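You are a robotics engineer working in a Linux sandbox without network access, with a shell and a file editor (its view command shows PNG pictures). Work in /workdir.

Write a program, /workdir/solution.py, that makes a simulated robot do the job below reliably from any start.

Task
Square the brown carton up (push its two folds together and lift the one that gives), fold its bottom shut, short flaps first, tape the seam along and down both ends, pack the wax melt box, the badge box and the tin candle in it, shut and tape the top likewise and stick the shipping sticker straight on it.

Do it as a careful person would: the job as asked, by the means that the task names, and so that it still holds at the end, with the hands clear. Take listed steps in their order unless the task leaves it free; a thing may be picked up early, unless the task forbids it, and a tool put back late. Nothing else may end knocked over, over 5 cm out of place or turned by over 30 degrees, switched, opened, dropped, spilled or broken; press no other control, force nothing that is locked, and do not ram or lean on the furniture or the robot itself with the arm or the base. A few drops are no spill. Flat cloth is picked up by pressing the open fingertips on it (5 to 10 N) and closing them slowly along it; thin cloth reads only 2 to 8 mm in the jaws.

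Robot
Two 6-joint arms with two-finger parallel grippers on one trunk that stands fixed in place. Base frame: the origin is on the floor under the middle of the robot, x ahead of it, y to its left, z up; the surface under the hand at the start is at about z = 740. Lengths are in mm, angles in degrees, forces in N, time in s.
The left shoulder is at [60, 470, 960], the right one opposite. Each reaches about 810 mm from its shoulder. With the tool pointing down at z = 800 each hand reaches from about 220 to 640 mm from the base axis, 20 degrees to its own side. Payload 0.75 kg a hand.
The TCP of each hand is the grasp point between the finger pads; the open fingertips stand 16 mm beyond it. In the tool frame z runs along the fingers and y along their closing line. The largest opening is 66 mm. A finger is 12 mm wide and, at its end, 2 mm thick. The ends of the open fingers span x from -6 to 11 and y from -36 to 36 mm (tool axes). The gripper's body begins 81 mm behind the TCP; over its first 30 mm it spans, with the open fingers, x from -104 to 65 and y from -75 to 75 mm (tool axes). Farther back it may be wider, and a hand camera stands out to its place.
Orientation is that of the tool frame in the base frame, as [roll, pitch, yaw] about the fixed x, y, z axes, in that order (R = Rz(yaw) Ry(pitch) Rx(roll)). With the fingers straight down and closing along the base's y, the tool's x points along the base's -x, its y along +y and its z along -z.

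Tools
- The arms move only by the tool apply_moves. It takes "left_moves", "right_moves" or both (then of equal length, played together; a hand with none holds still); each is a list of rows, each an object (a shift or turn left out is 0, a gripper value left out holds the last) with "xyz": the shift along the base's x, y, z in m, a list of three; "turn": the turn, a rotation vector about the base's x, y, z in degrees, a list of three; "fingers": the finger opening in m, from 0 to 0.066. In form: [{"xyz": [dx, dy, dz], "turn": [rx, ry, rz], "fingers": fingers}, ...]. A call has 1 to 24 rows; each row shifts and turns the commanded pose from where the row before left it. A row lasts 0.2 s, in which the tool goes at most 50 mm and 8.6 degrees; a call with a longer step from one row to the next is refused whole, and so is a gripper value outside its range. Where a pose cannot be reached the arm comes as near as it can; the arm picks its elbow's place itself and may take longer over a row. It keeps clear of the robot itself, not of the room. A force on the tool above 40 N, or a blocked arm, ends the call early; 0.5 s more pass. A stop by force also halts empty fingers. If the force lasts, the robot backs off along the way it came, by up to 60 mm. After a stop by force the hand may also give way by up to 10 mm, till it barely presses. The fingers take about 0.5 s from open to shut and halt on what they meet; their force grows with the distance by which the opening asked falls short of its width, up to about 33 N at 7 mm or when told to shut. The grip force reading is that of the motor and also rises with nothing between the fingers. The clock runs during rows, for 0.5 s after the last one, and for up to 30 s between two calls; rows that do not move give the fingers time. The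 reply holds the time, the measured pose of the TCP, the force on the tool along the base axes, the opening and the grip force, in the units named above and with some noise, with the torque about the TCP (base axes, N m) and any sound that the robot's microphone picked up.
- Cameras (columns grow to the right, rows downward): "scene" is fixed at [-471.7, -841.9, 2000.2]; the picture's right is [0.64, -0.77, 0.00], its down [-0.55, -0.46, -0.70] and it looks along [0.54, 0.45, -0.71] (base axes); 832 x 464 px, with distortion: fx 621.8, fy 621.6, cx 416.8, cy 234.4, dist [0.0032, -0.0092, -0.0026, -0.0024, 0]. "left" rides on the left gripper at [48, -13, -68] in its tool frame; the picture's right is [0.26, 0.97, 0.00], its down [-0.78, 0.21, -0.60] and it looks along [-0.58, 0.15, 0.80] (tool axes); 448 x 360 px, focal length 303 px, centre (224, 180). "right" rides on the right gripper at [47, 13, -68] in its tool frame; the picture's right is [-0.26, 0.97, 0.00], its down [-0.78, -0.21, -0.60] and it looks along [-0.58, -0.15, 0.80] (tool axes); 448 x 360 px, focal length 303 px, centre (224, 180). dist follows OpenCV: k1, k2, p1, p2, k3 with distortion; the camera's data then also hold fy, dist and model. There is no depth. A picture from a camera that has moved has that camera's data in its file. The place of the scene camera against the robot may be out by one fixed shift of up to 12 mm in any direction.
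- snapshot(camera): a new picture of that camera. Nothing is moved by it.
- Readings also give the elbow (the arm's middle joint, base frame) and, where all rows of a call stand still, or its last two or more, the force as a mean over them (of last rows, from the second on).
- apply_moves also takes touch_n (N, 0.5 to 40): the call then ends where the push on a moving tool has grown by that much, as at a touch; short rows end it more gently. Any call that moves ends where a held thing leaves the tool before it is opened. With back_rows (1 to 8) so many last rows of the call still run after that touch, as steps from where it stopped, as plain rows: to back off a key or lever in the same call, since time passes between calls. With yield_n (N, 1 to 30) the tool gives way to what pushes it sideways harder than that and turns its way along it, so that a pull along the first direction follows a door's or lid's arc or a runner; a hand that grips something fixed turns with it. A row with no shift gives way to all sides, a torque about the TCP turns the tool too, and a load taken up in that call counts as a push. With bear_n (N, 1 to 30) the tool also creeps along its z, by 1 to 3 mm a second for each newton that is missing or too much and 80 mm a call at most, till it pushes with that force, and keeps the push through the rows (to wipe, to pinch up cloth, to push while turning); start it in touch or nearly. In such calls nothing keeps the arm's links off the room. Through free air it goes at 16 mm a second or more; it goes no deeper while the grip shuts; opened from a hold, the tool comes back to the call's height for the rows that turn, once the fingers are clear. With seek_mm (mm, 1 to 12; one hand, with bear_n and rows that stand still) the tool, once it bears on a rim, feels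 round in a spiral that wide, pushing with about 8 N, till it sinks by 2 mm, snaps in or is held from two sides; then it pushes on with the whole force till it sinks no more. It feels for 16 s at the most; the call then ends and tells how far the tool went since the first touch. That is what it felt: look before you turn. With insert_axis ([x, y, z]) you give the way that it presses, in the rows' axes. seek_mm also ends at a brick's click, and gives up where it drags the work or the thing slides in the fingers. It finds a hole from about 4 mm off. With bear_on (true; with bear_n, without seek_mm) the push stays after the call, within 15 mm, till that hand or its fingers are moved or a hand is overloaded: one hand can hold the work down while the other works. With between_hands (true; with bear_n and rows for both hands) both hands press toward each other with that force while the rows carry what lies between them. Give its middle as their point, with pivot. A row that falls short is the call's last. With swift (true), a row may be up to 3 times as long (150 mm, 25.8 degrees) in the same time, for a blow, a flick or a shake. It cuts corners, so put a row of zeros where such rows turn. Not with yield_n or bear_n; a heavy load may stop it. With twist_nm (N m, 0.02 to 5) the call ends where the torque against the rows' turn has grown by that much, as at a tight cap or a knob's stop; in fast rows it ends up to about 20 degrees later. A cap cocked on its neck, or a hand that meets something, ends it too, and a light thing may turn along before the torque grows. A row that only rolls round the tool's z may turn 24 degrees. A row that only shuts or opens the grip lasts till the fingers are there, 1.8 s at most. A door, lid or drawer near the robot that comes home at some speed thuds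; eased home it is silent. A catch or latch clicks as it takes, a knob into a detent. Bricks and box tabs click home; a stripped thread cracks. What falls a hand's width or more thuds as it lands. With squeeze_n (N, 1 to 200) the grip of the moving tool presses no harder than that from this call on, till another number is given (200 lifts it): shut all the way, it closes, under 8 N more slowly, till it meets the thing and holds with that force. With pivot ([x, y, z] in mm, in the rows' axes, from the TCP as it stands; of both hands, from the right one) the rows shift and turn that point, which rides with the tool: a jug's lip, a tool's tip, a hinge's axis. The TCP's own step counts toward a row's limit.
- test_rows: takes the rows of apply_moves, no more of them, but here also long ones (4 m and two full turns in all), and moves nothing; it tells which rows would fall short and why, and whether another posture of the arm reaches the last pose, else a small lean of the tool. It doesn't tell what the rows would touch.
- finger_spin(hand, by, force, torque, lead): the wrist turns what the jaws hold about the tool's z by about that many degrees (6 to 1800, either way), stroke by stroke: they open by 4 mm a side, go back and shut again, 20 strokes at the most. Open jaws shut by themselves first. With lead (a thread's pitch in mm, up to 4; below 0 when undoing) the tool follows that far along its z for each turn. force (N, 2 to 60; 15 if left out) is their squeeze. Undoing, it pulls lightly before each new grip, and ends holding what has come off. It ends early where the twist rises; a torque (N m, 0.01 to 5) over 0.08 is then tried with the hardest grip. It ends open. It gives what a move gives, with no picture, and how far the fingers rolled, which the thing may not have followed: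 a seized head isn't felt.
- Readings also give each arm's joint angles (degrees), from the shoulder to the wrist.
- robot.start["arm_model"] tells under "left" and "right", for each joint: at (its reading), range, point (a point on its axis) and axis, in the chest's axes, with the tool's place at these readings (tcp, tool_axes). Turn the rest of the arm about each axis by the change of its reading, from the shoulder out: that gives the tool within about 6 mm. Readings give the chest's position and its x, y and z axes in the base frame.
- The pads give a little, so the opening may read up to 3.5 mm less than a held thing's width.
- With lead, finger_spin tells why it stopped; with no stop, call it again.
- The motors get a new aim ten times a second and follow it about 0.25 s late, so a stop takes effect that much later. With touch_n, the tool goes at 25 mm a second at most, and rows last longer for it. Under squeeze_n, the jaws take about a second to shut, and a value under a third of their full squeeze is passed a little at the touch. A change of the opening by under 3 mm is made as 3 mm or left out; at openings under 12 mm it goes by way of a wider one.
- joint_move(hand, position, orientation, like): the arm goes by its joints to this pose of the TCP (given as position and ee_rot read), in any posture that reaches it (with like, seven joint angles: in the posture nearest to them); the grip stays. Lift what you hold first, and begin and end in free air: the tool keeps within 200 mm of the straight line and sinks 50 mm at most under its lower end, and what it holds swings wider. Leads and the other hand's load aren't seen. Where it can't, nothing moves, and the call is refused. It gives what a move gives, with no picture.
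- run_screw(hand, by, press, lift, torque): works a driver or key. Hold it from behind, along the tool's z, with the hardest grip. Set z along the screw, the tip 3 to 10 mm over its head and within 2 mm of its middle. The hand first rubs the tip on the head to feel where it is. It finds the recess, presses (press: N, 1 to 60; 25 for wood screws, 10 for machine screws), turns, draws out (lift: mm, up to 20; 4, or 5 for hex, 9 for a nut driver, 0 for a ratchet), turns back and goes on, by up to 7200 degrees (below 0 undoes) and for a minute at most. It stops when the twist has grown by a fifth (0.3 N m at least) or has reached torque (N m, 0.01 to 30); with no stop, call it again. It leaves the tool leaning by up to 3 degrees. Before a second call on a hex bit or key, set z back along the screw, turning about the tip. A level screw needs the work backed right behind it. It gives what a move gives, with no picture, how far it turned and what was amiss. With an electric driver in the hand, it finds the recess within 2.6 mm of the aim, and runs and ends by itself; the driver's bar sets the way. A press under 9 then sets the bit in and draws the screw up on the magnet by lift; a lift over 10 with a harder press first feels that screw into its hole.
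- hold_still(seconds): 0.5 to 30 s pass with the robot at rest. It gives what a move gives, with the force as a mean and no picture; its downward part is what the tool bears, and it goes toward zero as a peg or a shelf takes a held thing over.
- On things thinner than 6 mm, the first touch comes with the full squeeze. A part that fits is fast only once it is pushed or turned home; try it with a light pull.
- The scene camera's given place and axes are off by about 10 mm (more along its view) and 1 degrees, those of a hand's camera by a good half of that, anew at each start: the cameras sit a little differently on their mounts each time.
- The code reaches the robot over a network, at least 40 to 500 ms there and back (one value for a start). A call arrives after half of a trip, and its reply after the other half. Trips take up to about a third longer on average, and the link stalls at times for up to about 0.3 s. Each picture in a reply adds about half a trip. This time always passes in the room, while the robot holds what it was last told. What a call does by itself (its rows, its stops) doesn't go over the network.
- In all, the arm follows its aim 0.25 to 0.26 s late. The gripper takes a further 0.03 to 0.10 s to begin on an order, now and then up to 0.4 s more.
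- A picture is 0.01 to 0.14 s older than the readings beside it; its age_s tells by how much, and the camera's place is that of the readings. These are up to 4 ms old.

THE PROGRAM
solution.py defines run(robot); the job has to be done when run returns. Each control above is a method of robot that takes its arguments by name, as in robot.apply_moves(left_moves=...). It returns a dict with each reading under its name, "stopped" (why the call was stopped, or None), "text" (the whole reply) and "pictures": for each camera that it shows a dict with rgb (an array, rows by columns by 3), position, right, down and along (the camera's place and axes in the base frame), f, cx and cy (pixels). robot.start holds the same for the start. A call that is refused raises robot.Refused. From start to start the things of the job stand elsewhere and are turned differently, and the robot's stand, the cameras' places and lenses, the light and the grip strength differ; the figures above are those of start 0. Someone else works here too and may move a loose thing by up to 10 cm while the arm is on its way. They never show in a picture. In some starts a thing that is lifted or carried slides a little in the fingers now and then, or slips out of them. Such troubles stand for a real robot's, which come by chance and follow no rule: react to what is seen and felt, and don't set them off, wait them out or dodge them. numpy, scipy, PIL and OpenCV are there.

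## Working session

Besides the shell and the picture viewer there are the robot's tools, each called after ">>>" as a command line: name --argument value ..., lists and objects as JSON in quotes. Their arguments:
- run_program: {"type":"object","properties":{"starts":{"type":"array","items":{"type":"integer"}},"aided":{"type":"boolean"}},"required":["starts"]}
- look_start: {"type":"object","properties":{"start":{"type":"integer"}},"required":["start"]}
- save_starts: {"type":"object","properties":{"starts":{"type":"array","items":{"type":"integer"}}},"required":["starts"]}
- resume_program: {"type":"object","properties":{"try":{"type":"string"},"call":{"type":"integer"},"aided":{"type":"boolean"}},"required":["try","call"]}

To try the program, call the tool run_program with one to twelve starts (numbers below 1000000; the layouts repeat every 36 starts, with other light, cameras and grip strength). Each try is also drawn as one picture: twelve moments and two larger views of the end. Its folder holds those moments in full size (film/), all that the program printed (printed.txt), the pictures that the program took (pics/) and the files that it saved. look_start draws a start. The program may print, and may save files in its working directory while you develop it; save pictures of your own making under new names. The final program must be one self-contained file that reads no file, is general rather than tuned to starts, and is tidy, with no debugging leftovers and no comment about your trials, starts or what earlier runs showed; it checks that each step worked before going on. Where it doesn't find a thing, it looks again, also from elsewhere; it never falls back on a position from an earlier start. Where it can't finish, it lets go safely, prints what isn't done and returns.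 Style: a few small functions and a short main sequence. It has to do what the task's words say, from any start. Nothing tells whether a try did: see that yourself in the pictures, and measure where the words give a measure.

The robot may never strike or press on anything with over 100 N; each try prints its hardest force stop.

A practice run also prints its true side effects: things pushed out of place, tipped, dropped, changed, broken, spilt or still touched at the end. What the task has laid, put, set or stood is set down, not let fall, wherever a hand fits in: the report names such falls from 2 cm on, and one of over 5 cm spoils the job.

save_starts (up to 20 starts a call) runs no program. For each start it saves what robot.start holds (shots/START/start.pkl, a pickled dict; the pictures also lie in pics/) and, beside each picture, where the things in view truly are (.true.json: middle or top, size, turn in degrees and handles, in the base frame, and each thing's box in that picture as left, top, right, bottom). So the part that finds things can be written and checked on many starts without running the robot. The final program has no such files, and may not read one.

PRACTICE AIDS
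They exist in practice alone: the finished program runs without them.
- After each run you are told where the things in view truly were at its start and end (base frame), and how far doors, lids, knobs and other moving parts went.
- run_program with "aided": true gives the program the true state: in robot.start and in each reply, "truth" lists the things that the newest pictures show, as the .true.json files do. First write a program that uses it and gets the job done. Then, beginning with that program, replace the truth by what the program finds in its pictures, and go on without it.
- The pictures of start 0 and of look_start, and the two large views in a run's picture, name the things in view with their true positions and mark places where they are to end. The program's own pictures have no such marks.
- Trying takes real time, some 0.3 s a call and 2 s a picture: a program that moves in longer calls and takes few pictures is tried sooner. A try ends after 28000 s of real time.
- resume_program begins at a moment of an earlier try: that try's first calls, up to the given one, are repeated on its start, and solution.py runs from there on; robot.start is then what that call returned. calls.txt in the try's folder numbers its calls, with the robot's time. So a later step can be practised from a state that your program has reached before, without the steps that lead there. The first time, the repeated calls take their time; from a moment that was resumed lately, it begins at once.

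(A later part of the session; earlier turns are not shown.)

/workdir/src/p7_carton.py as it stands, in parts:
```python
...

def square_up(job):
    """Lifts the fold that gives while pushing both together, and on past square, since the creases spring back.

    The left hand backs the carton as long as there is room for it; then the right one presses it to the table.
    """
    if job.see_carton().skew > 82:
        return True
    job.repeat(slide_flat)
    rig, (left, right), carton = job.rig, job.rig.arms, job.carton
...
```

```bash
cd /workdir; cat src/p2_arms.py
```

```text
# ---------------------------------------------------------------- arms

LIMITS = vec([-175, 175], [-104, 70], [2, 178], [-175, 175], [-105, 126], [-175, 175])
STIFFNESS = vec(72, 380, 300, 30, 115, 30)  # of the joints, N m per radian
UPPER_ARM, FOREARM, HAND, TIP = vec(60, 0, 300), 300, 216, 16
OPEN = 66
HAND_PARTS = [slab(vec(-6, 33 * side, 0), 12 * X, 3 * side * Y, vec(flare, 29 * side, -68))
              for side in (1, -1) for flare in (18, -18)] + [
    block(vec(0, 0, -112), (36, 150, 30)), block(vec(-82, 0, -122), (44, 42, 36)),
    block(vec(56, 0, -90), (18, 30, 16)), block(vec(0, 0, -170), (50, 60, 90))]
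PLATFORM_FRONT, PLATFORM_TOP = 178, 845  # the robot keeps its hands out of this corner


class Arm:
    """One arm's kinematics, with its calibration and its joints' sag, play and give."""

    def __init__(self, name, side, home):
        self.name, self.side, self.home = name, side, home
        self.shoulder = vec(60, 470 * side, 960)
        self.offsets, self.shift = np.zeros(6), ZERO
        self.mount = self.finger_mask = None
        self.drop_load()

    def drop_load(self):
        self.tool, self.weight, self.centre = ZERO, 0, ZERO

    def forward(self, q):
        R = rotation(-self.side * q[0] * UP) @ rotation(q[1] * Y)
        p = self.shoulder + R @ UPPER_ARM
        R = R @ rotation(q[2] * Y)
        p = p + FOREARM * R[:, 2]
        R = R @ rotation(-self.side * q[3] * UP) @ rotation(q[4] * Y) @ rotation(-self.side * q[5] * UP)
        return Pose(p + HAND * R[:, 2], R)

    def inverse(self, pose):
        """The joint angles of both wrist postures, or none beyond reach."""
        wrist = pose.p - HAND * pose.R[:, 2] - self.shoulder
        upper, kink = norm(UPPER_ARM), np.arctan2(UPPER_ARM[0], UPPER_ARM[2])
        cosine = (wrist @ wrist - upper ** 2 - FOREARM ** 2) / (2 * upper * FOREARM)
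        if abs(cosine) > 1:
            return []
        bend = np.arccos(cosine)
        lift = (np.arctan2(norm(wrist[:2]), wrist[2])
                - np.arctan2(FOREARM * np.sin(bend), upper + FOREARM * cosine))
        swing, lift, bend = bearing(wrist), np.degrees(lift - kink), np.degrees(bend + kink)
        M = (rotation(swing * UP) @ rotation((lift + bend) * Y)).T @ pose.R
        first, last = bearing(M[:, 2]), bearing(M[2] * [-1, 1, 1])
        tilt = np.degrees(np.arccos(np.clip(M[2, 2], -1, 1)))
        signs = vec(-self.side, 1, 1, -self.side, 1, -self.side)
        return [wrap(signs * vec(swing, lift, bend, first + flip, sign * tilt, last + flip))
                for flip, sign in ((0, 1), (180, -1))]

    def true(self, q):
        return self.forward(q + self.offsets).moved(self.shift)

    def postures(self, pose):
        return [q - self.offsets for q in self.inverse(pose.moved(-self.shift))]

    def nearest(self, options, q):
        if not options:
            raise Trouble(f"a place is out of the {self.name} arm's reach")
        return min((q + wrap(option - q) for option in options), key=lambda option: abs(option - q).sum())

    def follow(self, path, q):
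        """The ease of a path (how far the joints stay from their ends and from straight), and its last joint angles."""
        ease = np.inf
        for a, b in zip(path[:1] + path, path):
            count = a.steps_to(b, 50, 12)
            for k in range(1, count + 1):
                options = self.postures(a.towards(b, k / count))
                if not options:
                    return -999, q
                q = self.nearest(options, q)
                ease = min(ease, (q - LIMITS[:, 0]).min(), (LIMITS[:, 1] - q).min(), abs(q[4]) - 8, q[2] - 25)
        return ease, q

    def way_home(self, pose, q):
        """The ease of the way home, the joint angles there, and the pose there: turned as it is, or more easily."""
        z = pose.R[:, 2]
        turns = (Rotation.align_vectors([aim], [z])[0].as_matrix() for aim in (z, -UP, z + .7 * X - .3 * UP))
        ends = (Pose(self.home, turn @ pose.R, OPEN) for turn in turns)
        return choose(((*self.follow([pose, end], q), end) for end in ends), lambda way: way[0], 12)

    def best_posture(self, path):
        """The ease of the path, from home and back there, and the joint angles to begin it with."""
        options = [(-999, None)]
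        for q in self.postures(path[0]):
            ease, last = self.follow(path, q)
            if ease >= 0:
                there, q, _ = self.way_home(path[0], q)
                ease = min(ease, there, self.way_home(path[-1], last)[0])
            options.append((ease, q))
        return max(options, key=lambda option: option[0])

    def easiest(self, paths):
        return choose(paths, lambda path: self.best_posture(path)[0], 10)

    def sag_and_play(self, q):
        pose = self.forward(q)
        reach = norm((pose.p - 116 * pose.R[:, 2] - self.shoulder)[:2]) / 1000
        return vec(0, 2.4 * reach, .4, 0, 0, 0), vec(.12, .33 + 1.05 * reach, .3, .2, .25, .12)

    def give(self, q, pose):
        """How far the joints give under the pose's push and the load's weight."""
        force = pose.push + self.weight * UP
        if not force.any():
            return 0
        torque = np.cross(pose.R @ self.tool, pose.push) + np.cross(pose.R @ self.centre, self.weight * UP)
        here = self.forward(q)
        nudged = [self.forward(q + .01 * joint) for joint in np.eye(6)]
        work = vec(*[force @ (n.p - here.p) + torque @ np.radians(rotvec(n.R @ here.R.T)) for n in nudged])
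        return np.degrees(work / 1000 / np.radians(.01) / STIFFNESS)

    def read(self, reply):
        R = Rotation.from_euler("xyz", reply[self.name + "_ee_rot"], degrees=True).as_matrix()
        tips = Pose(reply[self.name + "_position"] + TIP * R[:, 2], R)
        rough = np.delete(reply[self.name + "_joint angles"], 2)
        self.q = self.nearest(self.inverse(tips), rough) if rough[2] > 25 and abs(rough[4]) > 8 else rough
        self.pose = self.true(self.q)
        self.force = vec(*reply[self.name + "_contact_force"])
        self.torque = vec(*reply[self.name + "_ft_torque"])
        self.opening = reply[self.name + "_opening"]

    def settle(self, sent=None):
        """Takes the present pose as the goal, after a stop or a move by the joints."""
        self.goal, self.wanted, self.turned_at = self.pose, self.q, self.q
        self.way, self.travel, self.bias = np.zeros((3, 6))
        self.sent = sent or self.forward(self.q - self.sag_and_play(self.q)[0])

    def command(self, pose):
        """What must be sent for the hand to come to rest at the pose, with its push."""
        q = self.wanted = self.nearest(self.postures(pose), self.wanted)
        change = q - self.turned_at
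        moves = abs(change) > .1
        self.travel = np.where(moves, self.travel * (np.sign(change) == self.way) + abs(change), self.travel)
        self.way = np.where(moves, np.sign(change), self.way)
        self.turned_at = np.where(moves, q, self.turned_at)
        sag, play = self.sag_and_play(q)
        return self.forward(q - sag - self.bias + play * self.way + self.give(q, pose))

    def rows_to(self, target, count, fingers):
        tcp = [pose.p - TIP * pose.R[:, 2] for pose in (self.sent, target)]
        row = {"xyz": list((tcp[1] - tcp[0]) / count / 1000), "turn": list(rotvec(target.R @ self.sent.R.T) / count)}
        if fingers is not None:
            row["fingers"] = fingers / 1000
        self.sent = target
        return [row] * count

    def learn(self):
        """Corrects for what is left of the error after a move through free air."""
        error = self.q - self.wanted
        if abs(error).max() < 1.5:
            self.bias = np.clip(self.bias + .7 * error * (self.travel > .8), -.8, .8)

    @property
    def lag(self):
        return self.goal.p - self.pose.p


class Rig:
    """The robot: moves its arms along paths of poses and takes pictures."""

    def __init__(self, robot):
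        self.robot, self.heard = robot, ""
        self.left = Arm("left", 1, vec(340, 220, 1030))
        self.right = Arm("right", -1, vec(360, -400, 1030))
        self.arms = (self.left, self.right)
        self.scene_error, self.table_tones, self.table_front, self.table_left = np.zeros(6), {}, None, None
        self.take(robot.start)
        for arm in self.arms:
            arm.settle()
            picture = robot.start["pictures"][arm.name]
            arm.given_mount = arm.mount = arm.forward(arm.q).inverse().carry(camera_pose(picture))

    def take(self, reply):
        for arm in self.arms:
            arm.read(reply)
        self.heard += " ".join(line for line in reply["text"].split("\n") if line.startswith("heard"))

    def move(self, paths, step=40, turn=7, free=False, **options):
        """Plays equally long paths for one or both arms; it is trouble if they end early."""
        rows = {arm: [] for arm in paths}
        if not all(arm.postures(pose) for arm, path in paths.items() for pose in path):
            raise Trouble("a place is out of reach")
        for poses in zip(*paths.values()):
            count = max(arm.goal.steps_to(pose, step, turn) for arm, pose in zip(paths, poses))
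            for k in range(1, count + 1):
                targets = [arm.command(arm.goal.towards(pose, k / count)) for arm, pose in zip(paths, poses)]
                split = max(arm.sent.steps_to(target, 46, 8.3) for arm, target in zip(paths, targets))
                for arm, pose, target in zip(paths, poses, targets):
                    rows[arm] += arm.rows_to(target, split, pose.fingers)
            for arm, pose in zip(paths, poses):
                arm.goal = pose.opened(None)
        for first in range(0, max(map(len, rows.values())), 24):
            batch = {arm.name + "_moves": rows[arm][first:first + 24] for arm in rows}
            reply = self.robot.apply_moves(**batch, **options)
            self.take(reply)
            stop = reply["stopped"] or ("out of reach" if "out of reach" in reply["text"] else None)
            if stop:
                for arm in self.arms if "measured one" in reply["text"] else paths:
                    arm.settle()
                raise Trouble(f"a move was stopped: {stop}")
        if free:
            for arm in paths:
                arm.learn()

    def go(self, arm, *path, **options):
        self.move({arm: path}, **options)

    def grip(self, arm, fingers, **options):
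        self.go(arm, *[arm.goal.opened(fingers)] * 5, **options)

    def take_hold(self, arm, width, squeeze=200):
        self.grip(arm, 0, squeeze_n=squeeze)
        self.check_hold(arm, width)

    def check_hold(self, arm, width):
        if not width - 5 < arm.opening < max(width + 4, 13):
            raise Trouble(f"the {arm.name} hand has no proper hold")

    def wait(self, seconds):
        self.take(self.robot.hold_still(seconds=seconds))

    def jump(self, arm, q):
        """Goes by the joints, which is safe only high above the table; if need be with the wrist raised."""
        raised = [np.r_[0, -20, 100, arm.q[3:] + part * (q - arm.q)[3:]] for part in (0, .33, .67, 1)]
        for stops in ([q], raised + [q]):
            try:
                for stop in stops:
                    sent = arm.forward(stop - arm.sag_and_play(stop)[0])
                    angles = Rotation.from_matrix(sent.R).as_euler("xyz", degrees=True)
                    self.take(self.robot.joint_move(hand=arm.name, position=list(sent.p - TIP * sent.R[:, 2]),
                                                    orientation=list(angles), like=list(np.insert(stop, 2, 0))))
                    arm.settle(sent)
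                return
            except self.robot.Refused:
                continue
        raise Trouble(f"the {arm.name} arm finds no way to its next posture")

    def enter(self, paths):
        """Takes the hands to the first poses of their paths, in postures that can follow them."""
        for arm, path in paths.items():
            ease, q = arm.best_posture(path)
            if ease < 0:
                raise Trouble(f"the {arm.name} arm cannot follow its path")
            self.jump(arm, q)
        self.move({arm: path[:1] for arm, path in paths.items()}, free=True, squeeze_n=200)

    def leave(self, *arms):
        self.move({arm: [arm.way_home(arm.goal, arm.q)[2]] * 3 for arm in arms})

    def strive(self, arm, *path, **options):
        """Goes on along the path whatever stops it on the way."""
        for pose in path:
            try:
                self.go(arm, pose, **options)
            except Trouble:
                arm.settle()

    def retrace(self, arm, path):
        """Goes back along the path to its first pose, to put down what the hand holds, as long as it holds it."""
        reached = np.argmin([norm(pose.p - arm.goal.p) for pose in path])
        for pose in path[reached::-1]:
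            if arm.opening > 12:
                self.strive(arm, pose.opened(None), step=20, turn=5)

    def back_off(self, *arms):
        """Lets go and takes the hands home from wherever they are."""
        for arm in arms:
            arm.drop_load()
            if arm.pose.p[2] < 1000:
                here = arm.pose.opened(min(arm.opening + 28, OPEN))
                back = here.moved(-60 * here.R[:, 2])
                self.strive(arm, here, here, back, back.moved(40 * UP), step=20)
            self.strive(arm, *[arm.way_home(arm.pose, arm.q)[2]] * 2, step=25)

    def touch_table(self, arms):
        """Lowers the hands until each stalls under a growing force; gives their heights then."""
        seen, heights = {arm: [] for arm in arms}, {}
        for _ in range(25):
            self.move({arm: [arm.goal.moved(-UP)] for arm in arms if arm not in heights})
            for arm in set(arms) - set(heights):
                seen[arm].append((arm.pose.p[2], arm.force[2]))
                z, force = np.transpose(seen[arm])
                rise = force[-1] - np.median(force[:-2]) if len(z) > 2 else 0
                if rise > 14 or rise > 5.5 and z[-3] - z[-1] < .6:
                    heights[arm] = z[-1]
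            if len(heights) == len(arms):
                return heights
        raise Trouble("the table is not where it should be")

    def view(self, arm=None):
        """A new picture from that arm's camera, or else from the scene camera."""
        name = arm.name if arm else "scene"
        return View(self, arm, self.robot.snapshot(camera=name)["pictures"][name])
```

```bash
cd /workdir; for r in 092_start34 092_start20 092_start15; do echo == $r; W=110 tools/st $r erect 'square_up r|TROUBLE|see_carton' | sed 's/ op .*//; s/square_up//' | awk '{a[NR]=$0} /TROUBLE/{for(i=NR-6;i<=NR;i++) if(i>last) print a[i]; last=NR; n++; if(n>=3) exit}' ; done; W=170 tools/st 092_start15 erect
```

```text
== 092_start34
[187]  r 383.5 -356.7 888.9 e -2.4 3.0 1.1 F 0 -4 5 P 0 6 -11 
[188]  r 383.2 -338.0 892.9 e -2.0 1.0 -0.1 F 2 -3 5 P 0 5 -14 
[189]  r 381.9 -321.2 895.0 e -2.6 -3.2 -0.0 F 1 -2 6 P 0 3 -15 
[191]  r 376.0 -303.9 882.6 e -7.8 -7.0 -11.7 F -2 -2 0 P 0 1 -13 
[192]  r 377.6 -282.9 875.5 e -5.5 -5.1 -8.0 F -2 -2 0 P 0 1 -9 
[193]  r 377.8 -264.8 866.2 e -4.7 -4.2 -6.1 F -2 -2 0 P 0 1 -7 
## TROUBLE the fold did not give
[297]  r 387.4 -455.3 773.9 e 7.5 1.3 4.7 F 3 -20 2 P 0 19 -3 
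[298]  r 386.4 -450.6 790.6 e 6.5 2.3 6.3 F 4 -17 5 P 0 17 -4 
[299]  r 384.1 -442.0 808.8 e 4.4 3.6 4.9 F 2 -14 5 P 0 15 -5 
[300]  r 383.3 -431.0 826.8 e 3.7 4.1 5.0 F 3 -12 6 P 0 12 -5 
[301]  r 379.1 -410.3 842.1 e -0.3 12.3 3.9 F 2 -1 0 P 0 11 -6 
[302]  r 374.8 -391.1 849.5 e -4.4 14.3 -0.5 F 2 -2 -1 P 0 9 -7 
## TROUBLE the fold did not give
[364]  r 384.9 -458.0 775.7 e 7.4 1.8 6.0 F 3 -19 3 P 0 19 -3 
[365]  r 384.8 -453.2 791.5 e 7.4 2.6 6.7 F 3 -16 5 P 0 17 -4 
[366]  r 383.1 -444.0 810.4 e 5.7 4.4 6.1 F 3 -12 4 P 0 15 -5 
[367]  r 381.4 -432.8 828.0 e 4.0 5.0 5.9 F 2 -10 5 P 0 12 -5 
[368]  r 375.6 -408.3 841.6 e -1.8 16.8 3.1 F 2 -1 -1 P 0 11 -6 
[369]  r 375.6 -392.6 850.0 e -1.7 13.9 1.6 F 2 -2 -2 P 0 9 -7 
## TROUBLE the fold did not give
== 092_start20
## [116] see_carton lying 369.3 -317.3 -85.1 1.7 flaps 0 0 0 0 q 0.92 | true 369.2 -317.4 746.2 az -85.1 uz -0
[147]  r 384.2 -452.5 766.9 e -2.2 39.3 1.0 F 1 -1 -3 P -2 20 -2 
## TROUBLE the fold did not give
== 092_start15
[153]  r 383.5 -282.7 886.4 e -2.1 0.5 -1.2 F -1 0 8 P 0 1 -9 
[154]  r 382.1 -260.9 877.9 e -3.2 2.2 -2.5 F -2 -1 3 P 0 1 -7 
[155]  r 382.1 -237.9 864.9 e -3.0 2.0 -2.7 F -2 -1 3 P 0 1 -6 
[156]  r 382.3 -218.4 849.6 e -2.7 0.7 -1.5 F -3 -2 8 P 0 1 -6 
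[158]  r 382.8 -297.8 957.9 e -2.9 1.7 -0.4 F 0 0 -3 P 0 0 0 
## [164] see_carton lying 352.4 -341.2 -92.9 70.6 flaps 0 0 0 0 q 0.61 | true 349.0 -343.6 816.5 az -92.9 uz -
## TROUBLE the left arm cannot follow its path
## [173] see_carton lying 352.7 -338.5 -93.6 70.1 flaps 0 0 0 0 q 0.95 | true 349.0 -343.7 816.5 az -92.8 uz 0
## TROUBLE the left arm cannot follow its path
## [182] see_carton lying 351.9 -342.1 -93.2 71.7 flaps 0 0 0 0 q 0.96 | true 349.0 -343.6 816.5 az -92.8 uz -
## TROUBLE the left arm cannot follow its path
==== erect call 94 MB 299 cpu 21 real 363 sim 161.2
## [112] see_carton lying 381.7 -285.0 -89.5 -2.1 flaps 0 0 0 0 q 0.85 | true 378.0 -281.0 746.2 az -89.8 uz -0.00 vz -0.00 th 2 ft=0 fb=0 rt=0 rb=0 bt=0 bb=0 lt=0 lb=0
## [164] see_carton lying 352.4 -341.2 -92.9 70.6 flaps 0 0 0 0 q 0.61 | true 349.0 -343.6 816.5 az -92.9 uz -0.00 vz 0.00 th 76 ft=1 fb=1 rt=0 bt=0 bb=0 lt=0 lb=0
## TROUBLE the left arm cannot follow its path
## [173] see_carton lying 352.7 -338.5 -93.6 70.1 flaps 0 0 0 0 q 0.95 | true 349.0 -343.7 816.5 az -92.8 uz 0.00 vz 0.00 th 76 ft=1 fb=1 rt=0 rb=0 bt=0 bb=0 lt=0 lb=0
## TROUBLE the left arm cannot follow its path
## [182] see_carton lying 351.9 -342.1 -93.2 71.7 flaps 0 0 0 0 q 0.96 | true 349.0 -343.6 816.5 az -92.8 uz -0.00 vz 0.00 th 76 ft=1 fb=1 rt=0 rb=0 bt=0 bb=0 lt=0 lb=0
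## TROUBLE the left arm cannot follow its path
## [191] see_carton lying 351.7 -340.4 -93.4 71.0 flaps 0 0 0 0 q 0.95 | true 349.0 -343.6 816.5 az -92.8 uz -0.00 vz 0.00 th 76 ft=1 fb=1 rt=0 rb=0 bt=0 bb=0 lt=0 lb=0
## TROUBLE the left arm cannot follow its path
## TROUBLE the left arm cannot follow its path
==== FAILED Traceback (most recent call last):
```

```bash
cd /workdir; for d in runs/08[5-9]_start* runs/09*_start*; do [ -f $d/log.txt ] || continue; r=$(basename $d); n=$(W=170 tools/st $r erect 'see_carton|TROUBLE' | wc -l); [ $n -gt 0 ] || continue; echo "$r: $(W=170 tools/st $r erect 'see_carton|TROUBLE' | awk '/TROUBLE/{printf "T "; next} {printf "(%s|%s y%.0f) ", $8, $24, $20+0}' | cut -c1-170)"; done 2>/dev/null | head -50;  W=170 tools/st 092_start5 erect 'see_carton'
```

```text
085_start0: (2.1|0.00 y746) (91.8|-0.00 y819) 
085_start16: (2.8|0.00 y746) (94.9|-0.00 y819) 
085_start24: (0.8|-0.00 y746) (88.9|0.00 y818) (79.5|0.00 y818) (89.6|0.00 y818) 
085_start3: (2.2|0.00 y746) (92.3|-0.00 y819) 
085_start33: (1.3|-0.00 y746) (92.6|-0.00 y819) 
085_start8: (1.3|0.00 y746) (91.3|0.00 y819) 
089_start13: (0.5|0.00 y746) (0.8|0.00 y746) (1.0|0.00 y746) (0.7|0.00 y746) T (0.9|0.00 y746) (92.4|-0.00 y819) 
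089_start15: (-2.2|-0.00 y746) (89.7|0.00 y818) 
089_start17: (1.8|0.00 y746) (88.8|-0.00 y819) 
090_start0: (1.6|0.00 y746) (28.0|-0.00 y816) (75.5|-0.00 y816) (46.9|-0.00 y816) (74.5|-0.00 y816) T (73.3|-0.00 y816) T (73.8|-0.00 y816) T (73.3|-0.00 y816) T T 
090_start15: (-0.3|-0.00 y746) (77.7|-0.00 y818) T (78.5|-0.00 y818) (76.6|-0.00 y818) (81.9|0.00 y818) T 
090_start17: (2.1|0.00 y746) (91.9|-0.00 y818) 
090_start24: (-2.7|-0.00 y746) (0.3|-0.00 y746) (90.6|-0.00 y819) 
090_start3: (2.2|0.00 y746) (91.9|-0.00 y818) 
090_start34: (1.5|-0.00 y746) (1.6|-0.00 y746) (92.3|-0.00 y819) 
090_start8: (1.7|0.00 y746) (91.9|-0.00 y819) 
092_start0: (2.5|0.00 y746) T (34.2|-0.00 y786) (4.9|-0.00 y750) (5.0|0.00 y750) T (24.3|-0.00 y775) (5.2|-0.00 y750) T (22.9|0.00 y774) (5.0|-0.00 y750) T (25.3|-0.00 y784) (31.1|-0
092_start12: (1.2|-0.00 y746) (93.8|-0.00 y819) 
092_start15: (-2.1|-0.00 y746) (70.6|-0.00 y816) T (70.1|0.00 y816) T (71.7|-0.00 y816) T (71.0|-0.00 y816) T T 
092_start20: (1.7|-0.00 y746) T (1.8|-0.00 y746) (1.8|-0.00 y746) (90.9|-0.00 y819) 
092_start23: (0.7|-0.00 y746) (92.1|0.00 y818) 
092_start24: (2.9|-0.00 y746) (2.4|-0.00 y746) (89.3|0.00 y818) 
092_start34: (1.9|-0.00 y746) (1.5|-0.00 y746) T (112.1|-0.16 y797) (29.9|-0.16 y797) (82.8|-0.16 y797) (38.6|-0.16 y797) (123.1|-0.16 y797) (29.2|-0.16 y797) (5.3|-0.00 y751) (4.8|-0
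092_start5: (1.8|-0.00 y746) (1.8|-0.00 y746) (90.6|-0.00 y819) 
## [117] see_carton lying 390.4 -264.9 -88.6 1.8 flaps 0 0 0 0 q 0.96 | true 389.4 -260.0 746.3 az -88.8 uz -0.00 vz 0.00 th 2 fb=0 rt=0 rb=0 bt=0 bb=0
## [135] see_carton lying 378.4 -277.5 -88.6 1.8 flaps 0 0 0 0 q 0.97 | true 377.5 -272.0 746.3 az -88.9 uz -0.00 vz 0.00 th 2 ft=0 fb=0 rt=0 rb=0 bt=0 bb=0 lb=0
## [189] see_carton lying 373.2 -197.8 -89.1 90.6 flaps 0 0 0 0 q 0.76 | true 372.7 -194.4 818.6 az -89.3 uz -0.00 vz -0.00 th 93 ft=0 fb=0 rt=0 rb=0 bt=0 bb=0 lt=0 lb=0
```

```bash
cd /workdir; for r in 089_start15 090_start15 090_start0 092_start15; do echo == $r; W=150 tools/st $r erect 'square_up|see_carton|leave|!' | sed 's/ op [0-9.]* / /; s/square_up//; s/flaps.*|//' | awk '/see_carton/{n++} {a[NR]=$0} n==2&&!d{for(i=NR-11;i<=NR;i++) print a[i]; d=1}'; done; ls runs/092_start15/film | head -20; grep -n heard runs/092_start15/log.txt | head
```

```text
== 089_start15
[150]  l 380.1 -104.0 740.5 e -2.4 -2.1 -1.1 F 2 -2 -4 P 0 -3 0  q 55 58 65 45 30 -159
[151]  l 383.7 -12.7 926.2 e 2.7 -0.8 4.5 F 2 -2 0 P 0 0 0  q 48 27 85 38 42 -154
[152]  r 385.9 -300.1 891.3 e -1.4 2.0 -0.9 F 0 -1 13 P 0 1 -13  q 13 6 118 33 56 -9
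[153]  r 385.6 -276.4 886.4 e -1.3 4.8 -1.7 F -2 0 8 P 0 1 -9  q 16 7 118 34 54 -7
[154]  r 382.9 -256.9 879.0 e -3.6 4.3 -2.2 F -2 0 5 P 0 1 -7  q 19 9 117 35 52 -4
[155]  r 381.1 -232.9 865.5 e -5.1 4.8 -3.5 F -2 0 5 P 0 1 -6  q 23 12 116 36 49 -3
[156]  r 382.8 -214.8 850.2 e -3.0 2.0 -2.7 F -1 -2 6 P 0 1 -6  q 26 15 115 37 45 -2
[158]  r 388.3 -352.1 891.4 e 0.2 3.2 1.5 F 2 1 -2 P 0 0 0  q 3 5 120 33 59 -17
[159]  r 387.7 -392.9 928.5 e -1.1 2.4 -1.3 F 0 0 -3 P 0 0 0  q -4 1 116 30 69 -18
[160] leave l 340.2 218.4 1034.6 e 0.2 -1.6 4.6 F 1 -1 -1 P 0 0 0  q 43 3 88 -2 88 -134
[160] leave r 359.9 -397.4 1030.2 e -0.1 2.6 0.2 F 0 0 -2 P 0 0 0  q -5 -10 108 28 86 -10
## [165] see_carton lying 381.1 -205.0 -89.0 89.7  true 378.3 -204.5 818.3 az -89.4 uz 0.00 vz 0.00 th 93 ft=0 fb=0 rt=0 rb=0 bt
== 090_start15
[151]  l 375.5 -96.9 741.4 e -3.5 -3.5 1.4 F 0 1 -4 P 0 -3 0  q 55 57 68 48 29 -161
[152]  l 378.3 -2.8 925.1 e 3.0 0.6 5.2 F 2 -3 -2 P 0 0 0  q 48 25 88 38 41 -154
[153]  r 385.6 -295.4 891.1 e -2.1 -0.5 -0.6 F -2 -1 15 P 0 1 -13  q 13 6 118 33 56 -9
[154]  r 385.1 -273.5 887.1 e -1.8 0.4 -0.5 F -2 0 9 P 0 1 -9  q 17 7 117 34 54 -7
[155]  r 383.0 -252.7 880.0 e -3.1 1.1 -0.7 F -1 1 8 P 0 1 -7  q 20 9 117 35 52 -5
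[156]  r 380.9 -229.9 866.5 e -4.3 0.2 -2.0 F -1 0 4 P 0 1 -6  q 24 12 116 36 49 -3
[157]  r 382.7 -213.3 849.9 e -1.6 -3.8 -2.0 F -2 -3 7 P 0 1 -6  q 26 15 115 37 46 -3
[159]  r 387.9 -348.9 889.6 e -2.0 -1.3 2.7 F 2 1 -2 P 0 0 0  q 4 5 120 33 59 -18
[160]  r 390.5 -390.2 927.7 e -1.1 -2.6 0.8 F -1 0 -2 P 0 0 0  q -3 2 116 30 69 -19
[161] leave l 341.1 223.9 1031.0 e 1.1 3.9 1.0 F 0 0 -1 P 0 0 0  q 43 3 89 -3 89 -133
[161] leave r 357.2 -399.0 1030.3 e -2.8 1.0 0.3 F 0 0 -2 P 0 0 0  q -5 -10 108 28 87 -11
## [166] see_carton lying 375.7 -224.1 -87.8 77.7  true 375.0 -222.9 817.5 az -87.8 uz -0.00 vz 0.00 th 80 ft=1 fb=0 rt=0 rb=0 b
== 090_start0
[140]  l 374.1 -101.9 742.5 e -1.2 -1.8 0.2 F 2 -2 -4 P 0 -3 0  q 52 58 65 52 33 -164
[141]  l 378.0 -10.9 922.8 e 3.2 -0.8 0.6 F 2 -4 0 P 0 0 0  q 45 28 84 44 45 -158
[142]  r 378.5 -301.5 892.1 e -0.1 -2.0 -0.2 F -3 -2 15 P 0 1 -13  q 12 3 122 34 53 -5
[143]  r 378.0 -278.0 888.2 e -0.4 0.5 -0.1 F -1 -1 8 P 0 1 -9  q 16 4 121 35 51 -2
[144]  r 376.8 -256.4 879.9 e -1.5 1.9 -1.9 F 0 1 4 P 0 1 -7  q 19 6 120 36 48 -1
[145]  r 375.9 -233.3 866.9 e -2.3 1.5 -2.2 F 0 0 5 P 0 1 -6  q 23 9 119 37 45 2
[146]  r 374.5 -213.9 850.4 e -3.6 0.2 -2.2 F -1 -2 8 P 0 1 -6  q 26 12 119 38 42 2
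[148]  r 379.2 -351.5 890.3 e 0.3 1.2 1.2 F 3 1 0 P 0 0 0  q 2 2 124 35 56 -14
[149]  r 377.5 -392.5 928.0 e -1.6 0.2 -1.2 F 0 1 -3 P 0 0 0  q -5 -2 120 31 67 -15
[150] leave l 342.5 218.6 1031.1 e 2.5 -1.4 1.1 F 0 -1 -2 P 0 0 0  q 40 5 86 4 91 -139
[150] leave r 356.9 -400.0 1029.8 e -3.1 -0.0 -0.2 F -1 0 -2 P 0 0 0  q -7 -11 110 29 85 -7
## [155] see_carton lying 366.2 -300.7 -93.2 28.0  true 327.2 -359.2 816.5 az -94.1 uz -0.00 vz 0.00 th 75 ft=1 fb=1 rt=0 rb=0 b
== 092_start15
[150]  r 385.2 -326.1 892.2 e -0.7 -0.4 -0.8 F -3 -2 14 P 0 3 -15  q 8 4 120 33 57 -11
[150]  l 370.4 -106.8 739.7 e -10.0 -4.7 -1.7 F 2 -2 -5 P 0 -3 0  q 55 59 64 46 32 -159
[151]  l 380.8 -11.7 923.8 e 1.2 0.4 2.4 F 3 -2 0 P 0 0 0  q 48 27 85 38 43 -154
[152]  r 384.2 -302.2 890.8 e -1.6 2.0 -0.9 F -4 0 13 P 0 1 -13  q 12 5 119 34 55 -9
[153]  r 383.5 -282.7 886.4 e -2.1 0.5 -1.2 F -1 0 8 P 0 1 -9  q 16 6 119 34 53 -7
[154]  r 382.1 -260.9 877.9 e -3.2 2.2 -2.5 F -2 -1 3 P 0 1 -7  q 19 8 118 34 51 -5
[155]  r 382.1 -237.9 864.9 e -3.0 2.0 -2.7 F -2 -1 3 P 0 1 -6  q 23 11 117 36 48 -3
[156]  r 382.3 -218.4 849.6 e -2.7 0.7 -1.5 F -3 -2 8 P 0 1 -6  q 25 14 116 37 45 -3
[158]  r 382.8 -297.8 957.9 e -2.9 1.7 -0.4 F 0 0 -3 P 0 0 0  q 13 -1 112 30 66 -1
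[159] leave l 339.4 218.5 1034.4 e -0.6 -1.5 4.4 F 0 -1 0 P 0 0 0  q 43 3 88 -2 89 -135
[159] leave r 357.9 -398.4 1030.7 e -2.1 1.6 0.7 F -1 1 -2 P 0 0 0  q -5 -10 109 28 86 -10
## [164] see_carton lying 352.4 -341.2 -92.9 70.6  true 349.0 -343.6 816.5 az -92.9 uz -0.00 vz 0.00 th 76 ft=1 fb=1 rt=0 bt=0 b
00_0s.png
01_19s.png
02_44s.png
03_70s.png
04_94s.png
05_110s.png
06_128s.png
07_148s.png
08_178s.png
09_219s.png
10_282s.png
11_319s.png
```

```bash
cd /workdir; ls runs/092_start15 | grep -v '^v' ; W=200 tools/st 092_start1 find_everything | tail -12; W=160 tools/st 092_start1 clear_the_bench '##|====|!'
```

```text
calls.txt
film
film.png
log.txt
pics
printed.txt
shots.pkl
solution.py
states.pkl
==== find_everything call 0 MB 102 cpu 0 real 0 sim 0.0
## [40] find_everything wax melt box 264.0 -49.8 91.6 4.1 | true ([263.0, -47.0, 756.0], -89.0, 0)
## [40] find_everything badge box 344.5 233.5 -71.1 8.1 | true ([343.0, 236.0, 754.0], -71.0, 0)
## [40] find_everything tin candle 318.0 118.7 -65.8 8.5 | true ([316.0, 120.0, 758.0], -171.0, 0)
## [40] find_everything tape gun 559.1 -530.7 -5.2 8.6 | true ([553.0, -530.0, 769.0], -5.0, 0)
## [40] find_everything sticker 491.8 196.3 20.2 9.2 | true ([490.0, 198.0, 777.0], -69.0, 0)
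## [40] find_flat_carton lying 473.5 -171.7 -95.1 1.6 flaps 0 0 0 0 q 0.97 | true 471.7 -169.9 746.2 az -95.2 uz -0.00 vz 0.00 th 2 ft=0 fb=0 rt=0 rb=0 bt=0 bb=0 lt=0 lb=0
==== clear_the_bench call 40 MB 268 cpu 18 real 143 sim 53.2
## [43] look_at tape gun 558.4 -529.1 -4.4 8.8 | true ([553.0, -530.0, 769.0], -5.0, 0)
## [47] grasp_gun tape gun 558.5 -530.4 -4.6 9.0 | true ([553.0, -530.0, 769.0], -5.0, 0)
## [57] look_at tape gun 423.2 -645.2 5.6 8.6 | true ([414.0, -644.0, 769.0], 5.0, 0)
## [60] look_at badge box 345.2 235.4 -71.3 8.2 | true ([343.0, 236.0, 754.0], -71.0, 0)
## [63] look_at tin candle 317.5 119.8 -55.7 7.8 | true ([316.0, 120.0, 758.0], -171.0, 0)
## [67] carry tin candle 316.8 119.2 -78.4 8.8 | true ([316.0, 120.0, 758.0], -171.0, 0)
## [80] look_at tin candle 264.6 186.2 168.5 8.5 | true ([264.0, 187.0, 758.0], -29.0, 0)
## [83] look_at wax melt box 264.4 -49.2 91.7 6.7 | true ([263.0, -47.0, 756.0], -89.0, 0)
## [87] carry wax melt box 264.2 -45.6 92.6 6.1 | true ([263.0, -47.0, 756.0], -89.0, 0)
## [99] look_at wax melt box NOT FOUND 2.0 2.0 | true ([269.0, 330.0, 756.0], 0.0, 0)
## [108] find wax melt box NOT FOUND 0.7 0.7 | true ([269.0, 330.0, 756.0], 0.0, 0)
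## [117] find wax melt box NOT FOUND 3.0 3.0 | true ([269.0, 330.0, 756.0], 0.0, 0)
## [126] find wax melt box NOT FOUND 2.8 2.7 | true ([269.0, 330.0, 756.0], 0.0, 0)
## TROUBLE the wax melt box is nowhere to be seen
## [133] look_at wax melt box NOT FOUND 1.8 1.8 | true ([269.0, 330.0, 756.0], 0.0, 0)
## [142] find wax melt box NOT FOUND 1.4 1.4 | true ([269.0, 330.0, 756.0], 0.0, 0)
## [151] find wax melt box NOT FOUND 3.5 3.5 | true ([269.0, 330.0, 756.0], 0.0, 0)
## [160] find wax melt box NOT FOUND 3.3 3.3 | true ([269.0, 330.0, 756.0], 0.0, 0)
## TROUBLE the wax melt box is nowhere to be seen
## [167] look_at wax melt box NOT FOUND 1.8 0.5 | true ([269.0, 330.0, 756.0], 0.0, 0)
## [176] find wax melt box NOT FOUND 1.2 0.7 | true ([269.0, 330.0, 756.0], 0.0, 0)
## [185] find wax melt box NOT FOUND 3.5 3.5 | true ([269.0, 330.0, 756.0], 0.0, 0)
## [194] find wax melt box NOT FOUND 2.6 2.6 | true ([269.0, 330.0, 756.0], 0.0, 0)
## TROUBLE the wax melt box is nowhere to be seen
## [201] look_at wax melt box NOT FOUND 1.9 0.5 | true ([269.0, 330.0, 756.0], 0.0, 0)
## [210] find wax melt box NOT FOUND 1.2 1.2 | true ([269.0, 330.0, 756.0], 0.0, 0)
## [219] find wax melt box NOT FOUND 3.3 3.3 | true ([269.0, 330.0, 756.0], 0.0, 0)
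## [228] find wax melt box NOT FOUND 2.4 2.3 | true ([269.0, 330.0, 756.0], 0.0, 0)
## TROUBLE the wax melt box is nowhere to be seen
## TROUBLE the wax melt box is nowhere to be seen
==== FAILED Traceback (most recent call last):
```

```bash
cd /workdir; cat src/p5_job.py src/p6_goods.py
```

```text
# ---------------------------------------------------------------- looking

def look(rig, arm, eye, target, rolls=range(0, 360, 20)):
    """Aims the arm's camera from eye at target, with the nearest of the rolls; gives its picture, if it can."""
    level = frame(target - eye, np.cross(target - eye, UP))
    cameras = [Pose(eye, level @ rotation(roll * UP) @ rotation(-6 * X)) for roll in rolls]
    poses = [camera.carry(arm.mount.inverse()) for camera in cameras]
    options = [q for pose in poses for q in arm.postures(pose) if arm.follow([pose], q)[0] > 8]
    if not options:
        return []
    rig.jump(arm, min(options, key=lambda q: abs(q - arm.q).max()))
    return [rig.view(arm)]


def look_over_table(rig, x=340):
    views = []
    for arm, y in zip(rig.arms[:1] * 2 + rig.arms[1:] * 2, (30, 280, -220, -520)):
        views += look(rig, arm, vec(x, y, 1130), vec(420, y, TABLE))
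    return views + [rig.view()]


def find_leaflet(rig):
    views = [rig.view()]
    for aside, aim in ((420, -150), (250, -150), (300, 50), (300, -350)):
        for arm in rig.arms:
            views += look(rig, arm, vec(300, aside * arm.side - 100, 1150), vec(700, aim, 850), [0])
        with suppress(Trouble):
            spots = calibrate(rig, views)
            if len(spots) > 10:
                return views, np.median(spots, axis=0)
    raise Trouble("there is no print in view to calibrate the cameras on")


def survey(rig):
    """Calibrates the arms and cameras on the leaflet's print; gives pictures of the whole table."""
    views, leaflet = find_leaflet(rig)
    for arm in rig.arms:
        for back, aside, height, roll in ((380, 60, 1100, 0), (400, 130, 1200, 90), (330, 200, 1060, 180),
                                          (380, 100, 1030, 270), (300, 260, 1130, 45), (420, 220, 1090, -70)):
            eye = vec(max(leaflet[0] - back, 280), np.clip(leaflet[1], -200, 0) + aside * arm.side, height)
            views += look(rig, arm, eye, leaflet, [roll - 20, roll, roll + 20])
        views += look(rig, arm, arm.home + 100 * UP, vec(400, -100, TABLE))
    table = look_over_table(rig)
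    calibrate(rig, views + table)
    for arm in (None, *rig.arms):
        own = [view for view in views + table if view.arm is arm]
        rig.table_tones[arm] = table_tone(own)
        if arm:
            arm.finger_mask = np.float32(cv2.blur(np.min([layer(view, "dark") for view in own], axis=0), (7, 7)) > .15)
    table += [view for view in views if view.arm and view.camera.R[2, 2] < -.6]
    rig.table_front, rig.table_left = table_edges(table)
    return table


class Job:
    """The robot and what it knows of the things on the table."""

    def __init__(self, robot):
        self.rig = Rig(robot)
        self.goods = (Thing("wax melt box", ("yellow",), (100, 52, 32)),
                      Thing("badge box", ("pink", "rose"), (75, 50, 28)),
                      Thing("tin candle", ("teal",), (54, 54, 36), 45, {0: [drum(15 * UP, 27, 6)]}))
        self.gun = Thing("tape gun", ("red",), (306, 125, 58), 360, GUN_FACES, sure=.52, also=("pink",))
        sticker = block(vec(-26, 0, 37.5), (114, 76, .2))
        self.feeder = Thing("sticker", WHITE, (118, 120, 75), 180, {0: [sticker]},
                            [sticker, block(ZERO, (118, 120, 75))], sure=.55)
        self.packed, self.carton, self.guesses, self.views, self.gun_place = [], None, [], [], None

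    def obstacles(self, but=None):
        """What a hand must keep clear of when it takes a thing."""
        things = [thing for thing in (self.feeder, *self.goods) if thing is not but and thing not in self.packed]
        solids = [solid for thing in things for solid in placed(thing.pose, thing.solids)]
        return cKDTree(cloud(solids + self.carton.parts()))

    def room(self, slabs):
        """How far the slabs keep from the label feeder and the tape gun."""
        solids = [solid for thing in (self.feeder, self.gun) for solid in placed(thing.pose, thing.solids)]
        return gap(cKDTree(cloud(solids)), slabs)

    def clear_place(self, places, sweep):
        """The first of the places where there is room for what sweep(place) takes up."""
        return choose(places, lambda place: self.room(sweep(place)), 14)

    def look_at(self, thing):
        rig, place = self.rig, thing.pose.p
        arm = rig.left if place[1] > -100 else rig.right
        eye = place + (arm.home - place) * min(1, 130 / norm((arm.home - place)[:2]))
        return thing.locate(look(rig, arm, vec(min(eye[0], 430), eye[1], 1110), place) + [rig.view()])

    def find(self, thing, sweeps=3):
        """Looks for a thing where it was last seen, then all over the table, and once more if it has moved."""
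        before = thing.pose
        tries = (thing.locate(look_over_table(self.rig, x)) for x in (340, 270, 400)[:sweeps])
        if not (before and self.look_at(thing) or any(tries)):
            raise Trouble(f"the {thing.name} is nowhere to be seen")
        if not before or norm(thing.pose.p - before.p) > 40:
            self.look_at(thing)

    def expect(self, *outcomes):
        """Tells what the carton will be like if the coming moves work."""
        self.guesses = [*outcomes, self.carton]

    def see_carton(self):
        """The carton as it is now; it is looked at again if the hands have been at it."""
        rig = self.rig
        for eye_x in (340, 260, 420) if self.guesses else ():
            target = self.guesses[0].pose.p
            self.views = [view for arm in rig.arms for view in look(rig, arm, vec(eye_x, arm.home[1] + 40 * arm.side, 1130), target)]
            self.views.append(rig.view())
            carton, quality = fit_carton(self.views, self.guesses)
            if quality < .6:
                x, y, _ = spot(self.views, ("card",), carton.pose.p[2] - TABLE, 150)
                shifted = [guess.put((x, y, guess.angle + turn)) for guess in self.guesses for turn in (0, -40, 40, 90)]
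                carton, quality = fit_carton(self.views, shifted)
            if quality >= .6:
                self.carton, self.guesses = carton, []
                break
        if self.guesses:
            raise Trouble("the carton is not in a state that is recognised")
        return self.carton

    def check_carton(self, views):
        self.expect()
        carton, quality = place_carton(views, self.carton)
        if quality < .35 or not carton.is_at(self.carton[:3], 14, 7):
            raise Trouble("the carton has been moved")

    def approach(self, paths, outcome):
        """Takes the hands to the start of their paths and makes sure that the carton has stayed meanwhile."""
        self.expect()
        self.rig.enter(paths)
        self.check_carton([self.rig.view(arm) for arm in (None, *paths)])
        self.expect(outcome)

    def repeat(self, step, *args, tries=4):
        """Runs a step, which looks first and tells if all is as it should be already, until it does tell so."""
        trouble = "repeated tries did not work"
        for _ in range(tries + 1):
            try:
                if step(self, *args):
                    return
            except (Trouble, ValueError, cv2.error, self.rig.robot.Refused) as error:
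                trouble = error
                self.rig.back_off(*self.rig.arms)
        raise Trouble(trouble)


def find_everything(job):
    views = survey(job.rig)
    for thing in (*job.goods, job.gun, job.feeder):
        if not thing.locate(views):
            job.find(thing)
    job.gun_place = job.gun.pose
    for x in (270, 400, None):
        job.carton, quality = find_flat_carton(views)
        if quality > .6:
            return True
        views = x and look_over_table(job.rig, x)
    raise Trouble("the carton is nowhere to be seen")


# ---------------------------------------------------------------- the goods

PACKING = {  # its place along the seam and above the floor, the hand's lean, and the grip's offset to the leaning side
    "wax melt box": (46, 0, 18, 24), "badge box": (-48, 0, 7, -26), "tin candle": (2, 32, 16, 0)}
PARKING = [(x, y) for y in range(185, 400, 35) for x in range(265, 590 if y > 310 else 450, 35)]
TIGHT_PARKING = [(x, y) for y in range(175, 420, 15) for x in range(245, 590 if y > 310 else 450, 15)]
HANDING_OVER = [(x, y) for y in (0, 50, -50) for x in (310, 370, 260)]


def carrying_path(good, start, turn, lean, offset, way, tilt=0):
    """From above the good to above the end of the way, whose x axes point to the side that the hand leans to."""
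    grasp = Pose((offset - 10 * sind(lean)) * X + (good.size[2] / 2 - 14) * UP, rotation(tilt * X) @ frame(leaning(X, lean), X))
    pick = start.carry(Pose(ZERO, rotation(turn * UP))).carry(grasp)
    way = [pose.carry(grasp) for pose in way]
    over = pick.moved(max(100, way[0].p[2] - pick.p[2] - 20) * UP)
    return [pick.moved(100 * UP).opened(OPEN), pick, over, *way]


def packed_pose(good, carton):
    along, height = PACKING[good.name][:2]
    return on_table(*carton.at(along, 0, 0)[:2], carton.angle + 180, 2 * BOARD + height + good.size[2] / 2)


def packing_paths(good, start, carton):
    along, height, lean, offset = PACKING[good.name]
    end = packed_pose(good, carton)
    inside = end.moved(-10 * (along > 20) * carton.u)
    over = inside.moved((185 - height) * UP)
    way = [over.moved(170 * Y), over, inside.moved(30 * UP), end.moved(12 * UP), end.moved(-1.5 * UP)]
    return [carrying_path(good, start, turn, lean, offset, way) for turn in range(0, 360, good.period)]


def leeway(arm, path, obstacles, tight=None):
    """The lesser of the hand's room at the pick, or at the tight poses, and the arm's ease along the path."""
    parts = [part for pose in tight or path[1:2] for part in placed(pose, HAND_PARTS)]
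    x, _, z = cloud(parts).T
    room = min(gap(obstacles, parts), np.maximum(x - PLATFORM_FRONT, z - PLATFORM_TOP).min() + 3)
    return min(room, arm.best_posture(path)[0]) if room > 4 else room - 50


def carry(job, arm, good, path):
    rig, before = job.rig, good.pose
    rig.enter({arm: path})
    good.locate([rig.view(arm), rig.view()])
    shift, turn = good.pose.p - before.p, wrap(rotvec(good.pose.R @ before.R.T)[2], good.period)
    if norm(shift) > 12 or abs(turn) > 7 and good.period > 90:
        raise Trouble(f"the {good.name} has been moved")
    rig.go(arm, path[1].moved(shift + 40 * UP), free=True)
    rig.go(arm, path[1].moved(shift), step=15, touch_n=18)
    rig.take_hold(arm, good.size[1], squeeze=12)
    try:
        rig.go(arm, *path[2:-2], step=25, free=True)
        rig.check_hold(arm, good.size[1])
    except Trouble:
        rig.retrace(arm, path[1:-2])
        raise
    rig.strive(arm, *path[-2:], step=6)
    rig.grip(arm, good.size[1] + 10)
    rig.go(arm, *path[-2:2:-1], step=25)
    rig.leave(arm)


def parking_ways(job, good, obstacles):
    """The left hand parks the good; or else the right hand passes it on, or one of them first brings it nearer."""
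    left, right = job.rig.arms

    def way(arm, end, turn, lean, tilt=0):
        return arm, end, carrying_path(good, good.pose, turn, lean, 0, [end.moved(z * UP) for z in (100, 12, -1.5)], tilt)

    def roomy(end, margin=25):
        on_top = end.p[0] > job.rig.table_front + 35 and end.p[1] < job.rig.table_left - 35
        return on_top and gap(obstacles, placed(end, good.solids)) > margin

    for arm, places, margin in ((left, PARKING, 25), (right, HANDING_OVER, 25), (left, TIGHT_PARKING, 12)):
        ends = [good.lying(x, y, side) for x, y in sorted(places, key=lambda xy: norm(good.pose.p[:2] - xy))
                for side in (180, 135 * arm.side, 90 * arm.side, 45 * arm.side)]
        fitting = (end for end in ends if roomy(end, margin) and (arm is right or readiness(job, good, end, obstacles) >= 10))
        ends = list(itertools.islice(fitting, 4))
        for lean, tilt in ((0, 0), (15, 0), (30, 0), (45, 0), (0, 13), (0, -13)):
            yield from (way(arm, end, turn, lean, tilt) for end in ends for turn in range(0, 360, good.period))
    for skew, arm, distance in itertools.product((0, 20, -20), (left, right), (120, 80, 170)):
        x, y, _ = good.pose.p + distance * heading(bearing(arm.shoulder - good.pose.p))
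        for turn, lean in itertools.product(range(skew, 340, good.period), (15, 30, 45, 60)):
            end = good.lying(x, y, bearing(good.pose.R[:, 0]) + turn)
            if roomy(end):
                yield way(arm, end, turn, lean)


def readiness(job, good, pose, obstacles):
    carton = Carton(*PACKING_PLACES[0], stance="upright")
    return max(leeway(job.rig.left, path, obstacles) for path in packing_paths(good, pose, carton))


def park(job, good):
    """Puts it out of the carton's way, where the left hand can take it later."""
    job.find(good)
    obstacles = job.obstacles(but=good)
    if good.pose.p[1] > (160 if job.carton.stance == "lying" else 0) and readiness(job, good, good.pose, obstacles) >= 7:
        return True
    arm, end, path = choose(parking_ways(job, good, obstacles), lambda way: leeway(way[0], way[2], obstacles, way[2][1::4]), 8)
    carry(job, arm, good, path)
    good.pose = end


def share_inside(view, good, carton):
    """How much of the good's colour shows inside the carton, however dim, against all that could."""
    shown = cv2.medianBlur(layer(view, *good.colours), 5) > .5
    inside = outline(view, placed(carton.pose, [block(ZERO, (206, 146, 96))]))[1]
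    return (shown * inside).sum() / (outline(view, placed(packed_pose(good, carton), good.faces[0]))[1].sum() + 1)


def is_packed(job, good):
    views = (view for eye in (-25, 10) for view in look(job.rig, job.rig.left, job.carton.at(eye, 0, 240), job.carton.pose.p))
    return any(share_inside(view, good, job.carton) > .12 for view in views)


def pack(job, good):
    left = job.rig.left
    if good in job.packed:
        if is_packed(job, good):
            return True
        job.packed.remove(good)
    job.repeat(drag, PACKING_PLACES)
    job.repeat(park, good)
    obstacles = job.obstacles(but=good)
    path = choose(packing_paths(good, good.pose, job.carton), lambda path: leeway(left, path, obstacles), 12)
    job.packed.append(good)
    job.expect()
    carry(job, left, good, path)
```

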